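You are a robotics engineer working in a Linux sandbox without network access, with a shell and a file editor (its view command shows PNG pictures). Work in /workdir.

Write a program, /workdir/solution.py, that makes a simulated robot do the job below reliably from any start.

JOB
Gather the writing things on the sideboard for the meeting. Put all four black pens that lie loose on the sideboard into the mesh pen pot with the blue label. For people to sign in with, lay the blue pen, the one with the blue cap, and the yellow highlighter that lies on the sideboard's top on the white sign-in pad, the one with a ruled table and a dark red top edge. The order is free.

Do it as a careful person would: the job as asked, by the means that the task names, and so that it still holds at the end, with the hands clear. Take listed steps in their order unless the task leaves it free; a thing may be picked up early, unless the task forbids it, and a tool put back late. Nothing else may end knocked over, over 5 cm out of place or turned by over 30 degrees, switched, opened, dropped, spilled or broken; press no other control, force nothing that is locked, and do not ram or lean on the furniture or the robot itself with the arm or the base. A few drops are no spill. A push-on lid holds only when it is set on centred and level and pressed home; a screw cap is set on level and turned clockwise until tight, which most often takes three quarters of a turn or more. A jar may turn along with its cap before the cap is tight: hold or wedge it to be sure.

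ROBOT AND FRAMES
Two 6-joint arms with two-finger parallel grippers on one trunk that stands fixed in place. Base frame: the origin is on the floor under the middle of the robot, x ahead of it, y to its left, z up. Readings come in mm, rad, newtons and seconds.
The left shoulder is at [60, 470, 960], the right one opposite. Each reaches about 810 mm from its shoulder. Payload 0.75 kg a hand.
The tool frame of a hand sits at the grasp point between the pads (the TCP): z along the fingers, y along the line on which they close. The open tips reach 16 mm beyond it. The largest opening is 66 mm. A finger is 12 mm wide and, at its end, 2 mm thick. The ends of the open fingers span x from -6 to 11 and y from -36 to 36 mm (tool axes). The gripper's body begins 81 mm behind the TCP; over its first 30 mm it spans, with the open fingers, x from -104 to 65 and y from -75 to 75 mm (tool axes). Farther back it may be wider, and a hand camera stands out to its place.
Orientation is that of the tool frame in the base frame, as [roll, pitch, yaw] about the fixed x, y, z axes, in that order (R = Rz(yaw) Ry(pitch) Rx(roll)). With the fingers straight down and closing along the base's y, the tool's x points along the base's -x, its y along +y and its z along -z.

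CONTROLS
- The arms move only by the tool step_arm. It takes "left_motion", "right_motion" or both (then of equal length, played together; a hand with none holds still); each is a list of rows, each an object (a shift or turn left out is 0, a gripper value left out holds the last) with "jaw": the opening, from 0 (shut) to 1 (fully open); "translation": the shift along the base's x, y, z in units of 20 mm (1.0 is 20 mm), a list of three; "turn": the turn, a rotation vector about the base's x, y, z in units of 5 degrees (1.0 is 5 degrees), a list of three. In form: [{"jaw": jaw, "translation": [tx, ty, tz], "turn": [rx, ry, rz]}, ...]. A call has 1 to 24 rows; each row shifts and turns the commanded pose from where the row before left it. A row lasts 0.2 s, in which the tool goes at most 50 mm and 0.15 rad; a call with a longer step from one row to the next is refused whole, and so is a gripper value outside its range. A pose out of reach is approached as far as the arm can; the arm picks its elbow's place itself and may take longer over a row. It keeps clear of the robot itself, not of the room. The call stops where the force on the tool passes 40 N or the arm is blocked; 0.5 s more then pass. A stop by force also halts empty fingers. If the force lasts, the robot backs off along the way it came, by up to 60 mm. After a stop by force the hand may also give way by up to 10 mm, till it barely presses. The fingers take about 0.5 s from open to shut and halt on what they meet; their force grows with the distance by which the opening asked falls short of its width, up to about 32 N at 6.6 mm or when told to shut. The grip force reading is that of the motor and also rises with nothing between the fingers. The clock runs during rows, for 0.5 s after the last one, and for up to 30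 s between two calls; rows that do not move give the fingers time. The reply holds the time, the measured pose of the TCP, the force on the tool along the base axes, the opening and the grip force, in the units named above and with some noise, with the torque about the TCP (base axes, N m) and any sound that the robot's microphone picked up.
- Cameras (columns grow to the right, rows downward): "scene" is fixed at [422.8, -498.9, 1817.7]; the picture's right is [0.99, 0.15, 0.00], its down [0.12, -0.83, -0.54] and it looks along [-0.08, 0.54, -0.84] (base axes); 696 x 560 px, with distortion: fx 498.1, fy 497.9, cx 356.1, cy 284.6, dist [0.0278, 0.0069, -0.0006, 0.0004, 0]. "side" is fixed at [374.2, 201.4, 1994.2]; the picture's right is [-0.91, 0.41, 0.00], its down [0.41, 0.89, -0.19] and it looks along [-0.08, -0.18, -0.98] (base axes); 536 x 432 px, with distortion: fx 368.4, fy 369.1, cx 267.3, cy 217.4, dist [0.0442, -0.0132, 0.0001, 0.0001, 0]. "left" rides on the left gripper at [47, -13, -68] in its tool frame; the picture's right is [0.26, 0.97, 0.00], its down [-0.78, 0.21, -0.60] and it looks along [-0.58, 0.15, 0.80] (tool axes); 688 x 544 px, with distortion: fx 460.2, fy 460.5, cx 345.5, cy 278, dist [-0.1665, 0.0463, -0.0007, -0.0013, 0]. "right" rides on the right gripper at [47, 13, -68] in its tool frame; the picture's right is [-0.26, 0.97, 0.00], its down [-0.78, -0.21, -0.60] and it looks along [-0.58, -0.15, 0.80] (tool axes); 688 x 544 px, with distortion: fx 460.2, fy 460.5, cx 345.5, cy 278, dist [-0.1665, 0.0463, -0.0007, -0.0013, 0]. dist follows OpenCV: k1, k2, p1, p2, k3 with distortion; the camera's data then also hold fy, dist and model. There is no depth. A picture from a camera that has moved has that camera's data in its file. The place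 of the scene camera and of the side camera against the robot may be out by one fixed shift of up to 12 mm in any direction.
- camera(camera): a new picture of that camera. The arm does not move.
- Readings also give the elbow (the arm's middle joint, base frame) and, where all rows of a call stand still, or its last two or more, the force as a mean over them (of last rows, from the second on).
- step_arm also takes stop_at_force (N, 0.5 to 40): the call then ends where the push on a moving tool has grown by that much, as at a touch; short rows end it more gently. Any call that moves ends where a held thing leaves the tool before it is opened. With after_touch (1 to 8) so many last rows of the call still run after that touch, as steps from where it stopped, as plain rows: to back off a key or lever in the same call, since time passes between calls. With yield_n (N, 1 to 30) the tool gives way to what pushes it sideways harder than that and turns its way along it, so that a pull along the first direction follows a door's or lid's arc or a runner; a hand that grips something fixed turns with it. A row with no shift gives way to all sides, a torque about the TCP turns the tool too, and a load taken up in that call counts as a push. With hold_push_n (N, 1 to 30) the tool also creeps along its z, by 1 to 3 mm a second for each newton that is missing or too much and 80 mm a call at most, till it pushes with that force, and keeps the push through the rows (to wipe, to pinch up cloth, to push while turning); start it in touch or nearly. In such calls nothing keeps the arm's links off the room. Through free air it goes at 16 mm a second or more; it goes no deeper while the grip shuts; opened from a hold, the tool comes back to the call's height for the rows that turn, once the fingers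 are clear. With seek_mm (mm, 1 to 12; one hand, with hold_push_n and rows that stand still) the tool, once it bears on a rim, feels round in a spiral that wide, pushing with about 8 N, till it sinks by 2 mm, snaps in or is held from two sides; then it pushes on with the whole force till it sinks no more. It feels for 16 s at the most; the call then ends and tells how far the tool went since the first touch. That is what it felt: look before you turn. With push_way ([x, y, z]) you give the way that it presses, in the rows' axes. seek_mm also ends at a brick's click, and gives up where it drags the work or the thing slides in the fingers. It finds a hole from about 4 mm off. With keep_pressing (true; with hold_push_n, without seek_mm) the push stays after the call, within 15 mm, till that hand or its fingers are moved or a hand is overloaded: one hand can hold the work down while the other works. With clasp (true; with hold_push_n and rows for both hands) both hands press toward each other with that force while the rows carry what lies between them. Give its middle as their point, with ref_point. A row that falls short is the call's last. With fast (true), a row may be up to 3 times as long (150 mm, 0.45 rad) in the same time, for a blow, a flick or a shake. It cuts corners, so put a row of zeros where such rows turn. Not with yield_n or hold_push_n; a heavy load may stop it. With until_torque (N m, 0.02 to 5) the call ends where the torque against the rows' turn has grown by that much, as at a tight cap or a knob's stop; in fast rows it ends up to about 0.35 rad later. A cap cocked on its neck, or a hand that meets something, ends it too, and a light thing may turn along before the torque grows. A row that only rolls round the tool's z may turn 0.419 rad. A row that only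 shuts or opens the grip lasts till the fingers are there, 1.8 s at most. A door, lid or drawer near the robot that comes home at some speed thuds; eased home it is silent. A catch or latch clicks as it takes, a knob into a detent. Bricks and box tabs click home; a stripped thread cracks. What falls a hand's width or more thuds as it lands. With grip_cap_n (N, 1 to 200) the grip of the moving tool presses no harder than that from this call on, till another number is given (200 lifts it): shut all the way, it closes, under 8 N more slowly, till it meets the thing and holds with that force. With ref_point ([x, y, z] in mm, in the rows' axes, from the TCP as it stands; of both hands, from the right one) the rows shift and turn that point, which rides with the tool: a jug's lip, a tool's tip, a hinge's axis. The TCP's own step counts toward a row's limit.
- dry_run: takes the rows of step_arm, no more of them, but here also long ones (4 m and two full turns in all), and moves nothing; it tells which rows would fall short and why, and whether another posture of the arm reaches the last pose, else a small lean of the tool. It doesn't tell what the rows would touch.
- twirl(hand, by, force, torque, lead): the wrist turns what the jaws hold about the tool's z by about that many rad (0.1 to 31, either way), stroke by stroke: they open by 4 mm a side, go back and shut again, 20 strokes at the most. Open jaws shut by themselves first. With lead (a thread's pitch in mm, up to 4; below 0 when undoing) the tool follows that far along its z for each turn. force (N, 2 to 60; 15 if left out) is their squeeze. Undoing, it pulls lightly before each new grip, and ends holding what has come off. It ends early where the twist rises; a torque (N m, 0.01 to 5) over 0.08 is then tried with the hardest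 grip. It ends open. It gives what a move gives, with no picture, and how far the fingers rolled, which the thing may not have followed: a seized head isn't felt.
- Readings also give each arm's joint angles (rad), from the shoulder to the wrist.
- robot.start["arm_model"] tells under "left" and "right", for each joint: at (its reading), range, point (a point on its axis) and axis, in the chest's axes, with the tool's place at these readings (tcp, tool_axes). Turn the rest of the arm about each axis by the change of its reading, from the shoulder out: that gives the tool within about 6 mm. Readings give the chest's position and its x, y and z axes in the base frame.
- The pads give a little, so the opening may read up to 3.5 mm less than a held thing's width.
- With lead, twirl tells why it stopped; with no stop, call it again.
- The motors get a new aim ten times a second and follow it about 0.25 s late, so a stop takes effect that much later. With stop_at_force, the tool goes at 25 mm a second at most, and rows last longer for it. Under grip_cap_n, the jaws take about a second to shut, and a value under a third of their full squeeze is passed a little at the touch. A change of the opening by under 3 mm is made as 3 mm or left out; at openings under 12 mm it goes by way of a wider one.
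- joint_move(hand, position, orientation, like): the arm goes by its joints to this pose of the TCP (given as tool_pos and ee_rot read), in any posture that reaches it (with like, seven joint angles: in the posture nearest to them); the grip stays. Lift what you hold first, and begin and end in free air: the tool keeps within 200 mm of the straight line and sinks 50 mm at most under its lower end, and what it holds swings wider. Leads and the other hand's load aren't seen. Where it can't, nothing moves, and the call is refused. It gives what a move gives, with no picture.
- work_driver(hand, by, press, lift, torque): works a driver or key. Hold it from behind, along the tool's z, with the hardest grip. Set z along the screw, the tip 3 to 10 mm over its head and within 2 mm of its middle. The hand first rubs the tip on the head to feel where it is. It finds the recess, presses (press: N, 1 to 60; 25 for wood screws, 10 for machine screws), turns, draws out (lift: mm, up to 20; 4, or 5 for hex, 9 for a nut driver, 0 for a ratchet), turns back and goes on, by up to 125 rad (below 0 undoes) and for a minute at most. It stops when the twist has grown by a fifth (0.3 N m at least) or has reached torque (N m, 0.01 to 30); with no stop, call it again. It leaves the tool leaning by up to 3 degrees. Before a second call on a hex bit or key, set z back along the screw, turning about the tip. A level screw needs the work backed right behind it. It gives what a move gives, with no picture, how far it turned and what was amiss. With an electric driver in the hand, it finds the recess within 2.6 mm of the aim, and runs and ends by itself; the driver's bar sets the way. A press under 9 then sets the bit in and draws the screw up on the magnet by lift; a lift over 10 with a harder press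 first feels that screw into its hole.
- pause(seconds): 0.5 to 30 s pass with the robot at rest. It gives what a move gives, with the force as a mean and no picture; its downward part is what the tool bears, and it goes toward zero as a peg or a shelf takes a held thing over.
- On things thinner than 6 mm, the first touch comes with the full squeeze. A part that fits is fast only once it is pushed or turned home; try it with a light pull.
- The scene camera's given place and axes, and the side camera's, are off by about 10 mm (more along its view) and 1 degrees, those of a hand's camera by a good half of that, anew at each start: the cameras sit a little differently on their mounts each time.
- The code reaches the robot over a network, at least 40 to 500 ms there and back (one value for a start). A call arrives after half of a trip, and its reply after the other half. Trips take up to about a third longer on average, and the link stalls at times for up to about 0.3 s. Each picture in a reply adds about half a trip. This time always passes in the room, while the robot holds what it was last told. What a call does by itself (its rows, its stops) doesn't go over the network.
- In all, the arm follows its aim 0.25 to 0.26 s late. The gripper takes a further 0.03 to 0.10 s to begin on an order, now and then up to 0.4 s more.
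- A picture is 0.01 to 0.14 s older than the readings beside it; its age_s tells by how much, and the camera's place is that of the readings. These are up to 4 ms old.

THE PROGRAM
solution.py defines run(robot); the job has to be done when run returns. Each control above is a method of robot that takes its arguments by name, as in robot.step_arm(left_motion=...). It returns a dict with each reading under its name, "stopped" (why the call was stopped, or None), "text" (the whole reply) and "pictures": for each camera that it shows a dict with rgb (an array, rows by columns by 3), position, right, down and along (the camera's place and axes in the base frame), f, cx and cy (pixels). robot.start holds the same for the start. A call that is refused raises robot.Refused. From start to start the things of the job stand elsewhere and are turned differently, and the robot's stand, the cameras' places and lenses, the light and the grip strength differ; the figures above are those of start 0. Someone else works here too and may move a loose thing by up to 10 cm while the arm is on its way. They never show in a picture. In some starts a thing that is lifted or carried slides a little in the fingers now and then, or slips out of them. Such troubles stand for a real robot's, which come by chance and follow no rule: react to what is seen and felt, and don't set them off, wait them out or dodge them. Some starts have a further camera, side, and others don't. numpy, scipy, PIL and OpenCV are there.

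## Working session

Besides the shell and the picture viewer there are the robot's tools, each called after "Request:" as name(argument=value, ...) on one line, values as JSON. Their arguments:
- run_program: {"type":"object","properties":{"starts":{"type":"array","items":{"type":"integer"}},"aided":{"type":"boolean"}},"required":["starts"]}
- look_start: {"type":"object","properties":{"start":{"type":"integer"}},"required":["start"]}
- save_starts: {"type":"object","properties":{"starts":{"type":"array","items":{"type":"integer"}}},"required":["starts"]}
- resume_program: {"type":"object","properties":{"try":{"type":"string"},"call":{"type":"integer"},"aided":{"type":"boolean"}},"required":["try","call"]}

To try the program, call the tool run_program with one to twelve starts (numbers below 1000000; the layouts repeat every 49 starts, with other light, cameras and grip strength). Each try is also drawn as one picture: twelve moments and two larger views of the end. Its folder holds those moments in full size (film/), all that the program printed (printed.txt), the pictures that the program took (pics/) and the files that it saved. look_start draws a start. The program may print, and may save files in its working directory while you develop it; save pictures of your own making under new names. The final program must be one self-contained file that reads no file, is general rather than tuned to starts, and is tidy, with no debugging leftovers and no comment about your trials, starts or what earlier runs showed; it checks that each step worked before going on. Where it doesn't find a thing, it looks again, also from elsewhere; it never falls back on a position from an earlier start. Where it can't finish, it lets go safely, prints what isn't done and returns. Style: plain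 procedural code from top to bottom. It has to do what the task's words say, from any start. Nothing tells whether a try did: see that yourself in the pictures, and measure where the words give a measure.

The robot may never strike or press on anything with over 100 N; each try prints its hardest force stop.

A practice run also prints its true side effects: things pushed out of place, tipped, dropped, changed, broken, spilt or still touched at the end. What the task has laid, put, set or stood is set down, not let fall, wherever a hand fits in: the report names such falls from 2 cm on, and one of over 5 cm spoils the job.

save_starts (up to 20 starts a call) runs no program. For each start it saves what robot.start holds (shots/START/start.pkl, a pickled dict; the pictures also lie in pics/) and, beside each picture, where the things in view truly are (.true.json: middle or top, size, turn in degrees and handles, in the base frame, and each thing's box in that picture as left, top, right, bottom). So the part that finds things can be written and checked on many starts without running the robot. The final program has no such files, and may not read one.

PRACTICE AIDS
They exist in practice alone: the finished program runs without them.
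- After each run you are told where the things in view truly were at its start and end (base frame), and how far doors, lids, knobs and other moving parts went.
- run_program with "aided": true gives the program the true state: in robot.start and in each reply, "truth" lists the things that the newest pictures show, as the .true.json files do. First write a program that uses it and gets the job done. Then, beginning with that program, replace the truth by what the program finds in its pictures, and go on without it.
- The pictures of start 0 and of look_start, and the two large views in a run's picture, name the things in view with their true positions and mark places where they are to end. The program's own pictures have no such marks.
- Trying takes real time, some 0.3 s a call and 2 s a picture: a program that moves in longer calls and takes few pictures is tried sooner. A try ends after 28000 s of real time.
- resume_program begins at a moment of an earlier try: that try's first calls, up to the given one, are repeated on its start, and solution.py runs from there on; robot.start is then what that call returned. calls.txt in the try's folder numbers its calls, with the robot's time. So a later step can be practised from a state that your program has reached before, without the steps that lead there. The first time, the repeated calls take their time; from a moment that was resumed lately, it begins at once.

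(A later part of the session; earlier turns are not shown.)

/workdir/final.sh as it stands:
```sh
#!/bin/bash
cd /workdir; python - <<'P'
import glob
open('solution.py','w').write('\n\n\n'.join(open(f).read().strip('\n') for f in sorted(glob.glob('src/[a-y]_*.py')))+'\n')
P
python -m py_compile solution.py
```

Request:
run_program(starts=[163,161,168], aided=true)

```text
start 163: the program ran to its end; ended at 464 s after 283 calls; force stops 0; side effects: none; picture: runs/023_start163/film.png
truly, at the start (base frame, mm): gel pen middle [480.0, -326.0, 905.0], turned 88.0 degrees; blue-labelled pen pot middle [400.0, -398.0, 949.0], turned -95.0 degrees; gel pen middle [469.0, -311.0, 905.0], turned 90.0 degrees; gel pen middle [449.0, -287.0, 905.0], turned 90.0 degrees; gel pen middle [463.0, -275.0, 905.0], turned 91.0 degrees; gel pen middle [397.0, -3.0, 905.0], turned -90.0 degrees; sign-in pad middle [510.0, -121.0, 904.0], turned -90.0 degrees; highlighter middle [391.0, 297.0, 908.0], turned -90.0 degrees; highlighter cap middle [343.0, 297.0, 909.0], turned -90.0 degrees; start key middle [512.0, 501.0, 919.0], slid to -0.0 (shut 0.0, open 2.0); second key middle [512.0, 520.0, 919.0], slid to -0.0 (shut 0.0, open 2.0); minute key middle [512.0, 538.0, 919.0], slid to -0.0 (shut 0.0, open 2.0); digital timer middle [520.0, 520.0, 909.0], turned -90.0 degrees; guest sign middle [577.0, -451.0, 1029.0], turned -90.0 degrees; pen cap middle [614.0, -250.0, 1015.0], turned -92.0 degrees; pen cap middle [511.0, -287.0, 906.0], turned 90.0 degrees
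truly, at the end (base frame, mm): gel pen middle [416.0, -403.0, 971.0], turned -88.0 degrees; blue-labelled pen pot middle [401.0, -399.0, 949.0], turned -95.0 degrees; gel pen middle [418.0, -393.0, 971.0], turned -53.0 degrees; gel pen middle [416.0, -424.0, 976.0], turned -49.0 degrees; gel pen middle [403.0, -422.0, 973.0], turned -142.0 degrees; gel pen middle [517.0, -177.0, 913.0], turned -90.0 degrees; sign-in pad middle [512.0, -119.0, 904.0], turned -90.0 degrees; highlighter middle [491.0, -98.0, 916.0], turned -135.0 degrees; pen cap middle [374.0, -404.0, 921.0], turned -142.0 degrees; pen cap middle [386.0, -424.0, 921.0], turned -49.0 degrees; pen cap middle [383.0, -389.0, 921.0], turned -88.0 degrees; pen cap middle [386.0, -378.0, 920.0], turned -53.0 degrees; guest sign middle [577.0, -451.0, 1029.0], turned -90.0 degrees; chair sign middle [577.0, -451.0, 1014.0], turned -90.0 degrees; observer sign middle [577.0, -451.0, 998.0], turned -90.0 degrees; staff sign middle [577.0, -451.0, 983.0], turned -90.0 degrees
truly, parts that move: start key slides from 0 (shut) to 2 (open) mm: -0 at the start, -0 to -0 on the way, -0 at the end; second key slides from 0 (shut) to 2 (open) mm: -0 at the start, -0 to -0 on the way, -0 at the end; minute key slides from 0 (shut) to 2 (open) mm: -0 at the start, -0 to -0 on the way, -0 at the end; middle drawer slides from 0 (shut) to 230 (open) mm: 0 at the start, 0 to 0 on the way, 0 at the end
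The job is done.

start 161: the program ran to its end; ended at 405 s after 235 calls; force stops 0; side effects: none; picture: runs/023_start161/film.png
truly, at the start (base frame, mm): gel pen middle [480.0, -326.0, 905.0], turned 88.0 degrees; blue-labelled pen pot middle [401.0, -422.0, 949.0], turned 49.0 degrees; gel pen middle [469.0, -311.0, 905.0], turned 90.0 degrees; gel pen middle [449.0, -287.0, 905.0], turned 90.0 degrees; gel pen middle [463.0, -275.0, 905.0], turned 91.0 degrees; gel pen middle [397.0, -3.0, 905.0], turned -90.0 degrees; sign-in pad middle [510.0, -121.0, 904.0], turned -90.0 degrees; highlighter middle [391.0, 297.0, 908.0], turned -90.0 degrees; highlighter cap middle [343.0, 297.0, 909.0], turned -90.0 degrees; start key middle [512.0, 501.0, 919.0], slid to -0.0 (shut 0.0, open 2.0); second key middle [512.0, 520.0, 919.0], slid to -0.0 (shut 0.0, open 2.0); minute key middle [512.0, 538.0, 919.0], slid to -0.0 (shut 0.0, open 2.0); digital timer middle [520.0, 520.0, 909.0], turned -90.0 degrees; pen cap middle [334.0, -3.0, 906.0], turned -90.0 degrees; pen cap middle [511.0, -287.0, 906.0], turned 90.0 degrees; pen cap middle [614.0, -250.0, 1015.0], turned -92.0 degrees
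truly, at the end (base frame, mm): gel pen middle [421.0, -436.0, 970.0], turned -156.0 degrees; blue-labelled pen pot middle [410.0, -426.0, 949.0], turned 51.0 degrees; gel pen middle [429.0, -429.0, 974.0], turned -19.0 degrees; gel pen middle [424.0, -447.0, 976.0], turned -126.0 degrees; gel pen middle [424.0, -418.0, 970.0], turned -39.0 degrees; gel pen middle [492.0, -156.0, 913.0], turned -120.0 degrees; sign-in pad middle [511.0, -119.0, 904.0], turned -90.0 degrees; highlighter middle [489.0, -97.0, 916.0], turned -135.0 degrees; pen cap middle [384.0, -425.0, 920.0], turned -156.0 degrees; pen cap middle [395.0, -441.0, 921.0], turned -126.0 degrees; pen cap middle [388.0, -412.0, 920.0], turned -39.0 degrees; printed paper slip middle [417.0, -608.0, 881.0], its own corners [[400.0, -583.0, 880.0], [400.0, -633.0, 880.0], [434.0, -633.0, 880.0], [434.0, -583.0, 880.0]], 100% lying open; guest sign middle [577.0, -451.0, 1029.0], turned -90.0 degrees; chair sign middle [577.0, -451.0, 1014.0], turned -90.0 degrees; observer sign middle [577.0, -451.0, 998.0], turned -90.0 degrees; staff sign middle [577.0, -451.0, 983.0], turned -90.0 degrees
truly, parts that move: start key slides from 0 (shut) to 2 (open) mm: -0 at the start, -0 to -0 on the way, -0 at the end; second key slides from 0 (shut) to 2 (open) mm: -0 at the start, -0 to -0 on the way, -0 at the end; minute key slides from 0 (shut) to 2 (open) mm: -0 at the start, -0 to -0 on the way, -0 at the end; middle drawer slides from 0 (shut) to 230 (open) mm: 0 at the start, 0 to 0 on the way, 0 at the end
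The job is done.

start 168: the program ran to its end; ended at 378 s after 212 calls; force stops 0; side effects: none; picture: runs/023_start168/film.png
truly, at the start (base frame, mm): gel pen middle [480.0, -226.0, 905.0], turned 88.0 degrees; blue-labelled pen pot middle [403.0, -342.0, 949.0], turned -117.0 degrees; gel pen middle [469.0, -211.0, 905.0], turned 90.0 degrees; gel pen middle [449.0, -187.0, 905.0], turned 90.0 degrees; gel pen middle [463.0, -175.0, 905.0], turned 91.0 degrees; gel pen middle [397.0, 97.0, 905.0], turned -90.0 degrees; sign-in pad middle [510.0, -21.0, 904.0], turned -90.0 degrees; highlighter middle [391.0, 397.0, 908.0], turned -90.0 degrees; highlighter cap middle [343.0, 397.0, 909.0], turned -90.0 degrees; start key middle [512.0, 601.0, 919.0], slid to -0.0 (shut 0.0, open 2.0); second key middle [512.0, 620.0, 919.0], slid to -0.0 (shut 0.0, open 2.0); minute key middle [512.0, 638.0, 919.0], slid to -0.0 (shut 0.0, open 2.0); digital timer middle [520.0, 620.0, 909.0], turned -90.0 degrees; pen cap middle [334.0, 97.0, 906.0], turned -90.0 degrees; pen cap middle [511.0, -187.0, 906.0], turned 90.0 degrees; pen cap middle [525.0, -174.0, 906.0], turned 91.0 degrees
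truly, at the end (base frame, mm): gel pen middle [413.0, -350.0, 969.0], turned -63.0 degrees; blue-labelled pen pot middle [403.0, -342.0, 949.0], turned -117.0 degrees; gel pen middle [399.0, -360.0, 974.0], turned 169.0 degrees; gel pen middle [408.0, -367.0, 974.0], turned -107.0 degrees; gel pen middle [420.0, -341.0, 971.0], turned -91.0 degrees; gel pen middle [491.0, -50.0, 913.0], turned -122.0 degrees; sign-in pad middle [511.0, -23.0, 904.0], turned -90.0 degrees; highlighter middle [513.0, -12.0, 916.0], turned -120.0 degrees; pen cap middle [378.0, -355.0, 921.0], turned -107.0 degrees; pen cap middle [376.0, -338.0, 921.0], turned 169.0 degrees; pen cap middle [383.0, -327.0, 920.0], turned -63.0 degrees; pen cap middle [391.0, -320.0, 921.0], turned -91.0 degrees; printed paper slip middle [417.0, -508.0, 881.0], its own corners [[400.0, -483.0, 880.0], [400.0, -533.0, 880.0], [434.0, -533.0, 880.0], [434.0, -483.0, 880.0]], 100% lying open; guest sign middle [577.0, -351.0, 1029.0], turned -90.0 degrees; chair sign middle [577.0, -351.0, 1014.0], turned -90.0 degrees; big pump bottle middle [557.0, -602.0, 1160.0], turned -90.0 degrees
truly, parts that move: start key slides from 0 (shut) to 2 (open) mm: -0 at the start, -0 to -0 on the way, -0 at the end; second key slides from 0 (shut) to 2 (open) mm: -0 at the start, -0 to -0 on the way, -0 at the end; minute key slides from 0 (shut) to 2 (open) mm: -0 at the start, -0 to -0 on the way, -0 at the end; left drawer slides from 0 (shut) to 230 (open) mm: 36 at the start, 36 to 36 on the way, 36 at the end; middle drawer slides from 0 (shut) to 230 (open) mm: 0 at the start, 0 to 0 on the way, 0 at the end
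The job is done.
```

```bash
cd /workdir && for s in 163 161 168; do echo == $s; grep -v "   pots" runs/023_start$s/out.txt | awk '/FAULT aim/{f=1} f{print} f&&/jaw \w+ 0 /{exit}' | sed 's/dq \[[^]]*\]//' | grep -v " 3[78]\.\| 29\.\| 4[67]\.\| 6[56]\." | cut -c1-130; done; echo; grep -n "blue-labelled" runs/023_start161/out.txt | cut -c1-160; n=$(grep -n "blue-labelled" runs/023_start161/out.txt | sed -n 2p | cut -d: -f1); sed -n "$((n-16)),$((n+12))p" runs/023_start161/out.txt | sed 's/dq \[[^]]*\]//' | cut -c1-170
```

```text
== 163
[248 t411] FAULT aim
[249 t414]    jaw right 15.1 15.0 0.1
[254 t421]    move right [-113.6  115.2   14.7] err [-1.   0.8  9.6]  F [ 6 11 19] open 15.8
[260 t427]       TRUE highlighter [-19  23  16] y-135 t90
[260 t429]    move right [-113.6  117.7   14.7] err [-0.  -0.3  9.6]  F [-10 -15   9] open 15.8
[266 t436]    move right [-113.6  119.7   14.7] err [0.4 0.6 2.2]  F [17 25  5] open 15.0
[267 t437]    jaw right 0 8.6 32.7
== 161
[206 t356] FAULT aim
[207 t358]    jaw right 15.1 15.0 0.0
[212 t365]    move right [-114.8  115.3   15.2] err [-0.3  1.1  8.8]  F [-5 -8 11] open 15.7
[218 t373]    move right [-114.7  117.8   15.2] err [-0.1  1.8  1.3]  F [2 3 7] open 14.7
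[219 t375]    jaw right 0 8.6 22.4
== 168
[187 t323] FAULT aim
[188 t326]    jaw left 16.663808077498974 16.8 0.1
[193 t333]    move left [-120.1  116.2   14.8] err [ 1.1 -0.5  7.2]  F [-4  6 11] open 16.4
[194 t333]       TRUE gel pen [-113  114    5] y-95 t90
[194 t334]    jaw left 0 8.6 32.5

2:[0 t0]       TRUE gel pen [ -30 -205    5] y88 t90; blue-labelled  [-109 -301   49] y49 t0; gel pen [ -41 -190    5] y90 t90; gel pen [ -61 -166    5] y90 t90
164:[129 t219]       TRUE gel pen [ -99 -310  122] y-175 t165; blue-labelled  [-101 -304   49] y51 t0; gel pen [ -90 -314   70] y-65 t144
[117 t200]    move right [-78.5 -64.9  54.5] err [ 0.9 -0.3 -0.4]  F [1 2 5] open 19.8
[118 t201]    move right [-78.5 -64.9  45.5] err [-0.1 -0.3 -0.8]  F [2 1 6] open 19.8
[119 t202]    move right [-78.5 -64.9  37.5] err [-0.1 -0.2 -0.2]  F [1 1 6] open 19.8
[120 t204]    move right [-78.5 -64.9  23. ] err [-1.   0.1  1.8]  F [-2 -2  7] open 19.8
[121 t205]    jaw right 0 8.6 23.4
[122 t207]    move right [-79.5 -64.7  49.9] err [-0.1  0.3  0.8]  F [  1   1 -10] open 8.6
[123 t207]       TRUE gel pen [-34 -62 165] y94 t90
[123 t209]    move right [-79.6 -64.4 177.6] err [-0.8 -1.3  0.3]  F [ 2  1 -8] open 8.6
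[124 t209]       TRUE gel pen [ -80 -270  231] y174 t158
[125 t214]       TRUE gel pen [ -92 -304  237] y-175 t165
[125 t216]    move right [ -92.8 -308.2  287. ] err [ 0.2  2.2 -0.9]  F [10  4  5] open 8.6
[126 t216]       TRUE gel pen [ -92 -305  198] y-175 t165
[126 t217]    move right [ -92.8 -308.2  247. ] err [0.4 0.9 0.1]  F [11  3  7] open 8.6
[127 t217]    pots left 0.55 [(array([-108., -300.]), True), (array([ 144., -148.]), True)]
[128 t217]       TRUE gel pen [ -97 -308  146] y-175 t165
[128 t219]    move right [ -98.  -310.7  194. ] err [ 0.4  0.5 -0.1]  F [11  4  6] open 8.6
[129 t219]       TRUE gel pen [ -99 -310  122] y-175 t165; blue-labelled  [-101 -304   49] y51 t0; gel pen [ -90 -314   70] y-65 t144
[129 t220]    move right [-100.4 -311.9  169. ] err [ 1.3 -0.5  1.5]  F [8 5 6] open 8.6
[130 t220]       TRUE gel pen [-102 -311  101] y-175 t165; gel pen [ -83 -315   73] y-46 t148
[130 t222]    move right [-102.2 -312.7  151. ] err [ 0.4 -0.2 -1.9]  F [ 0 -2  7] open 8.6
[131 t222]       TRUE gel pen [-104 -311   84] y-175 t165; gel pen [ -80 -315   75] y-38 t151
[131 t223]    move right [-103.9 -313.5  134. ] err [-0.3  0.  -2.3]  F [1 1 7] open 8.6
[132 t223]    pots left 0.55 [(array([-100., -310.]), True), (array([ 144., -148.]), True)]
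[133 t223]       TRUE gel pen [ -94 -315   73] y-168 t148
[133 t225]    jaw right 30 29.8 0.1
[134 t227]    move right [-122.6 -309.   184.5] err [0.2 0.  0.6]  F [ 2  0 -8] open 29.8
[134 t227] PLAN ('right', 'black 0.21 [ -50.1 -148.2    4.7] -1', 'pot', 'black 0.21 [ -93.3 -289.    85.3] 180', 1.0, 24, array([ 0., 35.,  0.]))
[136 t234]    move right [-141.3 -135.6  178. ] err [-0.8 -0.2 -0.3]  F [-6 -8 -8] open 65.6
[137 t235]    move right [-141.3 -135.6   69.7] err [-0.5 -0.4 -0.5]  F [0 2 6] open 65.6
```

```bash
cd /workdir && ./final.sh && cp solution.py /tmp/final_v2.py && cp -r src /tmp/src_023 && diff /tmp/final_v1.py solution.py | head -50; grep -c "dbg\|truth\|FAULT" solution.py
```

```text
1229a1230,1243
> def come_astride(plan):
>     """Bring the fingertips down on both sides of a thing. If one lands on a neighbour, try farther from that."""
>     hand, thing = plan["hand"], plan["thing"]
>     right, left = (np.clip((gap - 2.0) / 2, 0.7, 5.0) for gap in side_gaps(thing, plan["along"]))
>     set_jaw(hand, 2 * RADIUS[thing["kind"]] + right + left)
>     for nudge in (0.0, 2.5, 4.5):
>         tool = thing["place"] @ pose((0, (left - right) / 2 + nudge * np.sign(left - right), 0)) @ plan["grip"]
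>         travel(hand, raised(tool, 30))
>         for height in (21, 13, -1.5 - 1.5 * min(state["misses"], 3)):
>             move(hand, raised(tool, height), pace=8)
>         if true_pose(hand)[2, 3] < tool[2, 3] + 6 or left == right:
>             return
> 
> 
1231c1245
<     """Come down astride a lying thing, shut the fingers on it and lift it."""
---
>     """Shut the fingers on a lying thing and lift it."""
1233,1238c1247
<     room = [np.clip((gap - 2.0) / 2, 0.7, 5.0) for gap in side_gaps(thing, plan["along"])]
<     tool = thing["place"] @ pose((0, (room[1] - room[0]) / 2, 0)) @ plan["grip"]
<     set_jaw(hand, 2 * RADIUS[thing["kind"]] + sum(room))
<     travel(hand, raised(tool, 30))
<     for height in (21, 13, -1.5 - 1.5 * min(state["misses"], 3)):
<         move(hand, raised(tool, height), pace=8)
---
>     come_astride(plan)
0
```

Request:
run_program(starts=[5006,7123,20417,31250,60002,77777])

```text
start 5006: the program ran to its end; ended at 481 s after 265 calls; force stops 0; side effects: none; picture: runs/024_start5006/film.png
truly, at the start (base frame, mm): gel pen middle [530.0, -276.0, 905.0], turned 88.0 degrees; blue-labelled pen pot middle [446.0, -360.0, 949.0], turned -77.0 degrees; gel pen middle [519.0, -261.0, 905.0], turned 90.0 degrees; gel pen middle [499.0, -237.0, 905.0], turned 90.0 degrees; gel pen middle [513.0, -225.0, 905.0], turned 91.0 degrees; gel pen middle [447.0, 47.0, 905.0], turned -90.0 degrees; sign-in pad middle [560.0, -71.0, 904.0], turned -90.0 degrees; highlighter middle [441.0, 347.0, 908.0], turned -90.0 degrees; highlighter cap middle [393.0, 347.0, 909.0], turned -90.0 degrees; start key middle [562.0, 551.0, 919.0], slid to -0.0 (shut 0.0, open 2.0); second key middle [562.0, 570.0, 919.0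], slid to -0.0 (shut 0.0, open 2.0); minute key middle [562.0, 588.0, 919.0], slid to -0.0 (shut 0.0, open 2.0); digital timer middle [570.0, 570.0, 909.0], turned -90.0 degrees; pen cap middle [561.0, -237.0, 906.0], turned 90.0 degrees; pen cap middle [384.0, 47.0, 906.0], turned -90.0 degrees; pen cap middle [575.0, -224.0, 906.0], turned 91.0 degrees
truly, at the end (base frame, mm): gel pen middle [468.0, -377.0, 978.0], turned -156.0 degrees; blue-labelled pen pot middle [444.0, -361.0, 949.0], turned -75.0 degrees; gel pen middle [459.0, -353.0, 970.0], turned 173.0 degrees; gel pen middle [470.0, -366.0, 978.0], turned -16.0 degrees; gel pen middle [453.0, -379.0, 972.0], turned 12.0 degrees; gel pen middle [568.0, -47.0, 913.0], turned -135.0 degrees; sign-in pad middle [562.0, -68.0, 904.0], turned -90.0 degrees; highlighter middle [513.0, -58.0, 916.0], turned -135.0 degrees; pen cap middle [420.0, -370.0, 920.0], turned 12.0 degrees; pen cap middle [443.0, -377.0, 921.0], turned -156.0 degrees; pen cap middle [423.0, -346.0, 920.0], turned 173.0 degrees; pen cap middle [445.0, -366.0, 921.0], turned -16.0 degrees; printed paper slip middle [467.0, -558.0, 881.0], its own corners [[450.0, -533.0, 880.0], [450.0, -583.0, 880.0], [484.0, -583.0, 880.0], [484.0, -533.0, 880.0]], 100% lying open; guest sign middle [627.0, -401.0, 1029.0], turned -90.0 degrees; chair sign middle [627.0, -401.0, 1014.0], turned -90.0 degrees; observer sign middle [627.0, -401.0, 998.0], turned -90.0 degrees
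truly, parts that move: start key slides from 0 (shut) to 2 (open) mm: -0 at the start, -0 to -0 on the way, -0 at the end; second key slides from 0 (shut) to 2 (open) mm: -0 at the start, -0 to -0 on the way, -0 at the end; minute key slides from 0 (shut) to 2 (open) mm: -0 at the start, -0 to -0 on the way, -0 at the end; left drawer slides from 0 (shut) to 230 (open) mm: 36 at the start, 36 to 36 on the way, 36 at the end; middle drawer slides from 0 (shut) to 230 (open) mm: 0 at the start, 0 to 0 on the way, 0 at the end
The job is done.

start 7123: the program ran to its end; ended at 387 s after 207 calls; force stops 0; side effects: none; picture: runs/024_start7123/film.png
truly, at the start (base frame, mm): gel pen middle [480.0, -226.0, 905.0], turned 88.0 degrees; blue-labelled pen pot middle [403.0, -354.0, 949.0], turned 40.0 degrees; gel pen middle [469.0, -211.0, 905.0], turned 90.0 degrees; gel pen middle [449.0, -187.0, 905.0], turned 90.0 degrees; gel pen middle [463.0, -175.0, 905.0], turned 91.0 degrees; gel pen middle [397.0, 97.0, 905.0], turned -90.0 degrees; sign-in pad middle [510.0, -21.0, 904.0], turned -90.0 degrees; highlighter middle [391.0, 397.0, 908.0], turned -90.0 degrees; highlighter cap middle [343.0, 397.0, 909.0], turned -90.0 degrees; start key middle [512.0, 601.0, 919.0], slid to -0.0 (shut 0.0, open 2.0); second key middle [512.0, 620.0, 919.0], slid to -0.0 (shut 0.0, open 2.0); minute key middle [512.0, 638.0, 919.0], slid to -0.0 (shut 0.0, open 2.0); digital timer middle [520.0, 620.0, 909.0], turned -90.0 degrees; pen cap middle [334.0, 97.0, 906.0], turned -90.0 degrees; pen cap middle [511.0, -187.0, 906.0], turned 90.0 degrees; pen cap middle [525.0, -174.0, 906.0], turned 91.0 degrees
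truly, at the end (base frame, mm): gel pen middle [404.0, -364.0, 973.0], turned -113.0 degrees; blue-labelled pen pot middle [403.0, -354.0, 949.0], turned 40.0 degrees; gel pen middle [427.0, -360.0, 974.0], turned -123.0 degrees; gel pen middle [417.0, -362.0, 970.0], turned 46.0 degrees; gel pen middle [407.0, -378.0, 976.0], turned -151.0 degrees; gel pen middle [491.0, -49.0, 913.0], turned -120.0 degrees; sign-in pad middle [510.0, -22.0, 904.0], turned -90.0 degrees; highlighter middle [515.0, -16.0, 916.0], turned -119.0 degrees; pen cap middle [388.0, -355.0, 921.0], turned -151.0 degrees; pen cap middle [380.0, -340.0, 921.0], turned -113.0 degrees; pen cap middle [402.0, -329.0, 919.0], turned 46.0 degrees; pen cap middle [413.0, -330.0, 921.0], turned -123.0 degrees; printed paper slip middle [417.0, -508.0, 881.0], its own corners [[400.0, -483.0, 880.0], [400.0, -533.0, 880.0], [434.0, -533.0, 880.0], [434.0, -483.0, 880.0]], 100% lying open; guest sign middle [577.0, -351.0, 1029.0], turned -90.0 degrees; chair sign middle [577.0, -351.0, 1014.0], turned -90.0 degrees; observer sign middle [577.0, -351.0, 998.0], turned -90.0 degrees
truly, parts that move: start key slides from 0 (shut) to 2 (open) mm: -0 at the start, -0 to -0 on the way, -0 at the end; second key slides from 0 (shut) to 2 (open) mm: -0 at the start, -0 to -0 on the way, -0 at the end; minute key slides from 0 (shut) to 2 (open) mm: -0 at the start, -0 to -0 on the way, -0 at the end; water pump slides from 0 (shut) to 28 (open) mm: -0 at the start, -0 to -0 on the way, -0 at the end; middle drawer slides from 0 (shut) to 230 (open) mm: 0 at the start, 0 to 0 on the way, 0 at the end
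The job is done.

start 20417: the program ran to its end; ended at 392 s after 230 calls; force stops 0; side effects: none; picture: runs/024_start20417/film.png
truly, at the start (base frame, mm): gel pen middle [530.0, -276.0, 905.0], turned 88.0 degrees; blue-labelled pen pot middle [444.0, -384.0, 949.0], turned 76.0 degrees; gel pen middle [519.0, -261.0, 905.0], turned 90.0 degrees; gel pen middle [499.0, -237.0, 905.0], turned 90.0 degrees; gel pen middle [513.0, -225.0, 905.0], turned 91.0 degrees; gel pen middle [447.0, 47.0, 905.0], turned -90.0 degrees; sign-in pad middle [560.0, -71.0, 904.0], turned -90.0 degrees; highlighter middle [441.0, 347.0, 908.0], turned -90.0 degrees; highlighter cap middle [393.0, 347.0, 909.0], turned -90.0 degrees; start key middle [562.0, 551.0, 919.0], slid to -0.0 (shut 0.0, open 2.0); second key middle [562.0, 570.0, 919.0], slid to -0.0 (shut 0.0, open 2.0); minute key middle [562.0, 589.0, 919.0], slid to -0.0 (shut 0.0, open 2.0); pen cap middle [384.0, 47.0, 906.0], turned -90.0 degrees; pen cap middle [561.0, -237.0, 906.0], turned 90.0 degrees; digital timer middle [570.0, 570.0, 909.0], turned -90.0 degrees; pen cap middle [575.0, -224.0, 906.0], turned 91.0 degrees
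truly, at the end (base frame, mm): gel pen middle [457.0, -387.0, 970.0], turned 70.0 degrees; blue-labelled pen pot middle [444.0, -384.0, 949.0], turned 76.0 degrees; gel pen middle [452.0, -409.0, 974.0], turned 90.0 degrees; gel pen middle [451.0, -398.0, 972.0], turned -136.0 degrees; gel pen middle [467.0, -378.0, 974.0], turned -100.0 degrees; gel pen middle [568.0, -127.0, 913.0], turned -90.0 degrees; sign-in pad middle [561.0, -69.0, 904.0], turned -90.0 degrees; highlighter middle [515.0, -47.0, 916.0], turned -134.0 degrees; pen cap middle [418.0, -386.0, 921.0], turned -136.0 degrees; pen cap middle [422.0, -400.0, 920.0], turned 90.0 degrees; pen cap middle [424.0, -371.0, 919.0], turned 70.0 degrees; pen cap middle [440.0, -359.0, 921.0], turned -100.0 degrees; printed paper slip middle [467.0, -558.0, 881.0], its own corners [[450.0, -533.0, 880.0], [450.0, -583.0, 880.0], [484.0, -583.0, 880.0], [484.0, -533.0, 880.0]], 100% lying open; guest sign middle [627.0, -401.0, 1029.0], turned -90.0 degrees
truly, parts that move: start key slides from 0 (shut) to 2 (open) mm: -0 at the start, -0 to -0 on the way, -0 at the end; second key slides from 0 (shut) to 2 (open) mm: -0 at the start, -0 to -0 on the way, -0 at the end; minute key slides from 0 (shut) to 2 (open) mm: -0 at the start, -0 to -0 on the way, -0 at the end; left drawer slides from 0 (shut) to 230 (open) mm: 36 at the start, 36 to 36 on the way, 36 at the end; middle drawer slides from 0 (shut) to 230 (open) mm: 0 at the start, 0 to 0 on the way, 0 at the end
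The job is done.

start 31250: the program ran to its end; ended at 481 s after 274 calls; force stops 0; side effects: none; picture: runs/024_start31250/film.png
truly, at the start (base frame, mm): gel pen middle [530.0, -276.0, 905.0], turned 88.0 degrees; blue-labelled pen pot middle [457.0, -348.0, 949.0], turned 12.0 degrees; gel pen middle [519.0, -261.0, 905.0], turned 90.0 degrees; gel pen middle [499.0, -237.0, 905.0], turned 90.0 degrees; gel pen middle [513.0, -225.0, 905.0], turned 91.0 degrees; gel pen middle [447.0, 47.0, 905.0], turned -90.0 degrees; sign-in pad middle [560.0, -71.0, 904.0], turned -90.0 degrees; highlighter middle [441.0, 347.0, 908.0], turned -90.0 degrees; highlighter cap middle [393.0, 347.0, 909.0], turned -90.0 degrees; start key middle [562.0, 551.0, 919.0], slid to -0.0 (shut 0.0, open 2.0); second key middle [562.0, 570.0, 919.0], slid to -0.0 (shut 0.0, open 2.0); minute key middle [562.0, 588.0, 919.0], slid to -0.0 (shut 0.0, open 2.0); digital timer middle [570.0, 570.0, 909.0], turned -90.0 degrees; pen cap middle [384.0, 47.0, 906.0], turned -90.0 degrees; pen cap middle [561.0, -237.0, 906.0], turned 90.0 degrees; pen cap middle [575.0, -224.0, 906.0], turned 91.0 degrees
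truly, at the end (base frame, mm): gel pen middle [476.0, -370.0, 978.0], turned -96.0 degrees; blue-labelled pen pot middle [457.0, -348.0, 949.0], turned 12.0 degrees; gel pen middle [471.0, -347.0, 970.0], turned 83.0 degrees; gel pen middle [468.0, -357.0, 970.0], turned -104.0 degrees; gel pen middle [480.0, -338.0, 975.0], turned -59.0 degrees; gel pen middle [568.0, -106.0, 913.0], turned -90.0 degrees; sign-in pad middle [561.0, -70.0, 904.0], turned -90.0 degrees; highlighter middle [515.0, -38.0, 916.0], turned -120.0 degrees; pen cap middle [432.0, -346.0, 921.0], turned -104.0 degrees; pen cap middle [451.0, -367.0, 921.0], turned -96.0 degrees; pen cap middle [436.0, -336.0, 919.0], turned 83.0 degrees; pen cap middle [451.0, -328.0, 921.0], turned -59.0 degrees; printed paper slip middle [467.0, -558.0, 881.0], its own corners [[450.0, -533.0, 880.0], [450.0, -583.0, 880.0], [484.0, -583.0, 880.0], [484.0, -533.0, 880.0]], 100% lying open; guest sign middle [627.0, -401.0, 1029.0], turned -90.0 degrees; chair sign middle [627.0, -401.0, 1014.0], turned -90.0 degrees
truly, parts that move: start key slides from 0 (shut) to 2 (open) mm: -0 at the start, -0 to -0 on the way, -0 at the end; second key slides from 0 (shut) to 2 (open) mm: -0 at the start, -0 to -0 on the way, -0 at the end; minute key slides from 0 (shut) to 2 (open) mm: -0 at the start, -0 to -0 on the way, -0 at the end; left drawer slides from 0 (shut) to 230 (open) mm: 36 at the start, 36 to 36 on the way, 36 at the end; middle drawer slides from 0 (shut) to 230 (open) mm: 0 at the start, 0 to 0 on the way, 0 at the end
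Trying again, as the black pen or the pot has moved.
The job is done.

start 60002: the program ran to its end; ended at 440 s after 230 calls; force stops 0; side effects: none; picture: runs/024_start60002/film.png
truly, at the start (base frame, mm): gel pen middle [480.0, -276.0, 905.0], turned 88.0 degrees; blue-labelled pen pot middle [402.0, -372.0, 949.0], turned 101.0 degrees; gel pen middle [469.0, -261.0, 905.0], turned 90.0 degrees; gel pen middle [449.0, -237.0, 905.0], turned 90.0 degrees; gel pen middle [463.0, -225.0, 905.0], turned 91.0 degrees; gel pen middle [397.0, 47.0, 905.0], turned -90.0 degrees; sign-in pad middle [510.0, -71.0, 904.0], turned -90.0 degrees; highlighter middle [391.0, 347.0, 908.0], turned -90.0 degrees; highlighter cap middle [343.0, 347.0, 909.0], turned -90.0 degrees; start key middle [512.0, 551.0, 919.0], slid to -0.0 (shut 0.0, open 2.0); second key middle [512.0, 570.0, 919.0], slid to -0.0 (shut 0.0, open 2.0); guest sign middle [577.0, -401.0, 1029.0], turned -90.0 degrees; minute key middle [512.0, 588.0, 919.0], slid to -0.0 (shut 0.0, open 2.0); chair sign middle [577.0, -401.0, 1014.0], turned -90.0 degrees; digital timer middle [520.0, 570.0, 909.0], turned -90.0 degrees; observer sign middle [577.0, -401.0, 998.0], turned -90.0 degrees
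truly, at the end (base frame, mm): gel pen middle [415.0, -377.0, 969.0], turned -62.0 degrees; blue-labelled pen pot middle [402.0, -372.0, 949.0], turned 101.0 degrees; gel pen middle [416.0, -397.0, 977.0], turned -84.0 degrees; gel pen middle [403.0, -393.0, 972.0], turned -149.0 degrees; gel pen middle [422.0, -369.0, 972.0], turned -78.0 degrees; gel pen middle [517.0, -118.0, 913.0], turned -105.0 degrees; sign-in pad middle [511.0, -70.0, 904.0], turned -90.0 degrees; highlighter middle [511.0, -51.0, 916.0], turned -135.0 degrees; pen cap middle [376.0, -370.0, 921.0], turned -149.0 degrees; pen cap middle [390.0, -391.0, 921.0], turned -84.0 degrees; pen cap middle [383.0, -357.0, 920.0], turned -62.0 degrees; pen cap middle [392.0, -348.0, 921.0], turned -78.0 degrees; printed paper slip middle [417.0, -558.0, 881.0], its own corners [[400.0, -533.0, 880.0], [400.0, -583.0, 880.0], [434.0, -583.0, 880.0], [434.0, -533.0, 880.0]], 100% lying open; guest sign middle [577.0, -401.0, 1029.0], turned -90.0 degrees; chair sign middle [577.0, -401.0, 1014.0], turned -90.0 degrees; observer sign middle [577.0, -401.0, 998.0], turned -90.0 degrees
truly, parts that move: start key slides from 0 (shut) to 2 (open) mm: -0 at the start, -0 to -0 on the way, -0 at the end; second key slides from 0 (shut) to 2 (open) mm: -0 at the start, -0 to -0 on the way, -0 at the end; minute key slides from 0 (shut) to 2 (open) mm: -0 at the start, -0 to -0 on the way, -0 at the end; middle drawer slides from 0 (shut) to 230 (open) mm: 0 at the start, 0 to 0 on the way, 0 at the end
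The job is done.

start 77777: the program ran to its end; ended at 384 s after 229 calls; force stops 0; side effects: none; picture: runs/024_start77777/film.png
truly, at the start (base frame, mm): gel pen middle [480.0, -326.0, 905.0], turned 88.0 degrees; blue-labelled pen pot middle [401.0, -422.0, 949.0], turned 49.0 degrees; gel pen middle [469.0, -311.0, 905.0], turned 90.0 degrees; gel pen middle [449.0, -287.0, 905.0], turned 90.0 degrees; gel pen middle [463.0, -275.0, 905.0], turned 91.0 degrees; gel pen middle [397.0, -3.0, 905.0], turned -90.0 degrees; sign-in pad middle [510.0, -121.0, 904.0], turned -90.0 degrees; highlighter middle [391.0, 297.0, 908.0], turned -90.0 degrees; highlighter cap middle [343.0, 297.0, 909.0], turned -90.0 degrees; start key middle [512.0, 501.0, 919.0], slid to -0.0 (shut 0.0, open 2.0); second key middle [512.0, 520.0, 919.0], slid to -0.0 (shut 0.0, open 2.0); minute key middle [512.0, 538.0, 919.0], slid to -0.0 (shut 0.0, open 2.0); digital timer middle [520.0, 520.0, 909.0], turned -90.0 degrees; guest sign middle [577.0, -451.0, 1029.0], turned -90.0 degrees; pen cap middle [511.0, -287.0, 906.0], turned 90.0 degrees; chair sign middle [577.0, -451.0, 1014.0], turned -90.0 degrees
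truly, at the end (base frame, mm): gel pen middle [421.0, -436.0, 976.0], turned -95.0 degrees; blue-labelled pen pot middle [401.0, -422.0, 949.0], turned 49.0 degrees; gel pen middle [416.0, -422.0, 970.0], turned -136.0 degrees; gel pen middle [413.0, -443.0, 975.0], turned -130.0 degrees; gel pen middle [426.0, -414.0, 975.0], turned -115.0 degrees; gel pen middle [515.0, -179.0, 913.0], turned -90.0 degrees; sign-in pad middle [511.0, -120.0, 904.0], turned -90.0 degrees; highlighter middle [491.0, -96.0, 916.0], turned -135.0 degrees; pen cap middle [385.0, -431.0, 921.0], turned -130.0 degrees; pen cap middle [382.0, -406.0, 920.0], turned -136.0 degrees; pen cap middle [394.0, -425.0, 921.0], turned -95.0 degrees; pen cap middle [399.0, -399.0, 921.0], turned -115.0 degrees; guest sign middle [577.0, -451.0, 1029.0], turned -90.0 degrees; chair sign middle [577.0, -451.0, 1014.0], turned -90.0 degrees; printed paper slip middle [417.0, -608.0, 881.0], its own corners [[400.0, -583.0, 880.0], [400.0, -633.0, 880.0], [434.0, -633.0, 880.0], [434.0, -583.0, 880.0]], 100% lying open; observer sign middle [577.0, -451.0, 998.0], turned -90.0 degrees
truly, parts that move: start key slides from 0 (shut) to 2 (open) mm: -0 at the start, -0 to -0 on the way, -0 at the end; second key slides from 0 (shut) to 2 (open) mm: -0 at the start, -0 to -0 on the way, -0 at the end; minute key slides from 0 (shut) to 2 (open) mm: -0 at the start, -0 to -0 on the way, -0 at the end; left drawer slides from 0 (shut) to 230 (open) mm: 36 at the start, 36 to 36 on the way, 36 at the end; middle drawer slides from 0 (shut) to 230 (open) mm: 0 at the start, 0 to 0 on the way, 0 at the end
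The job is done.
```

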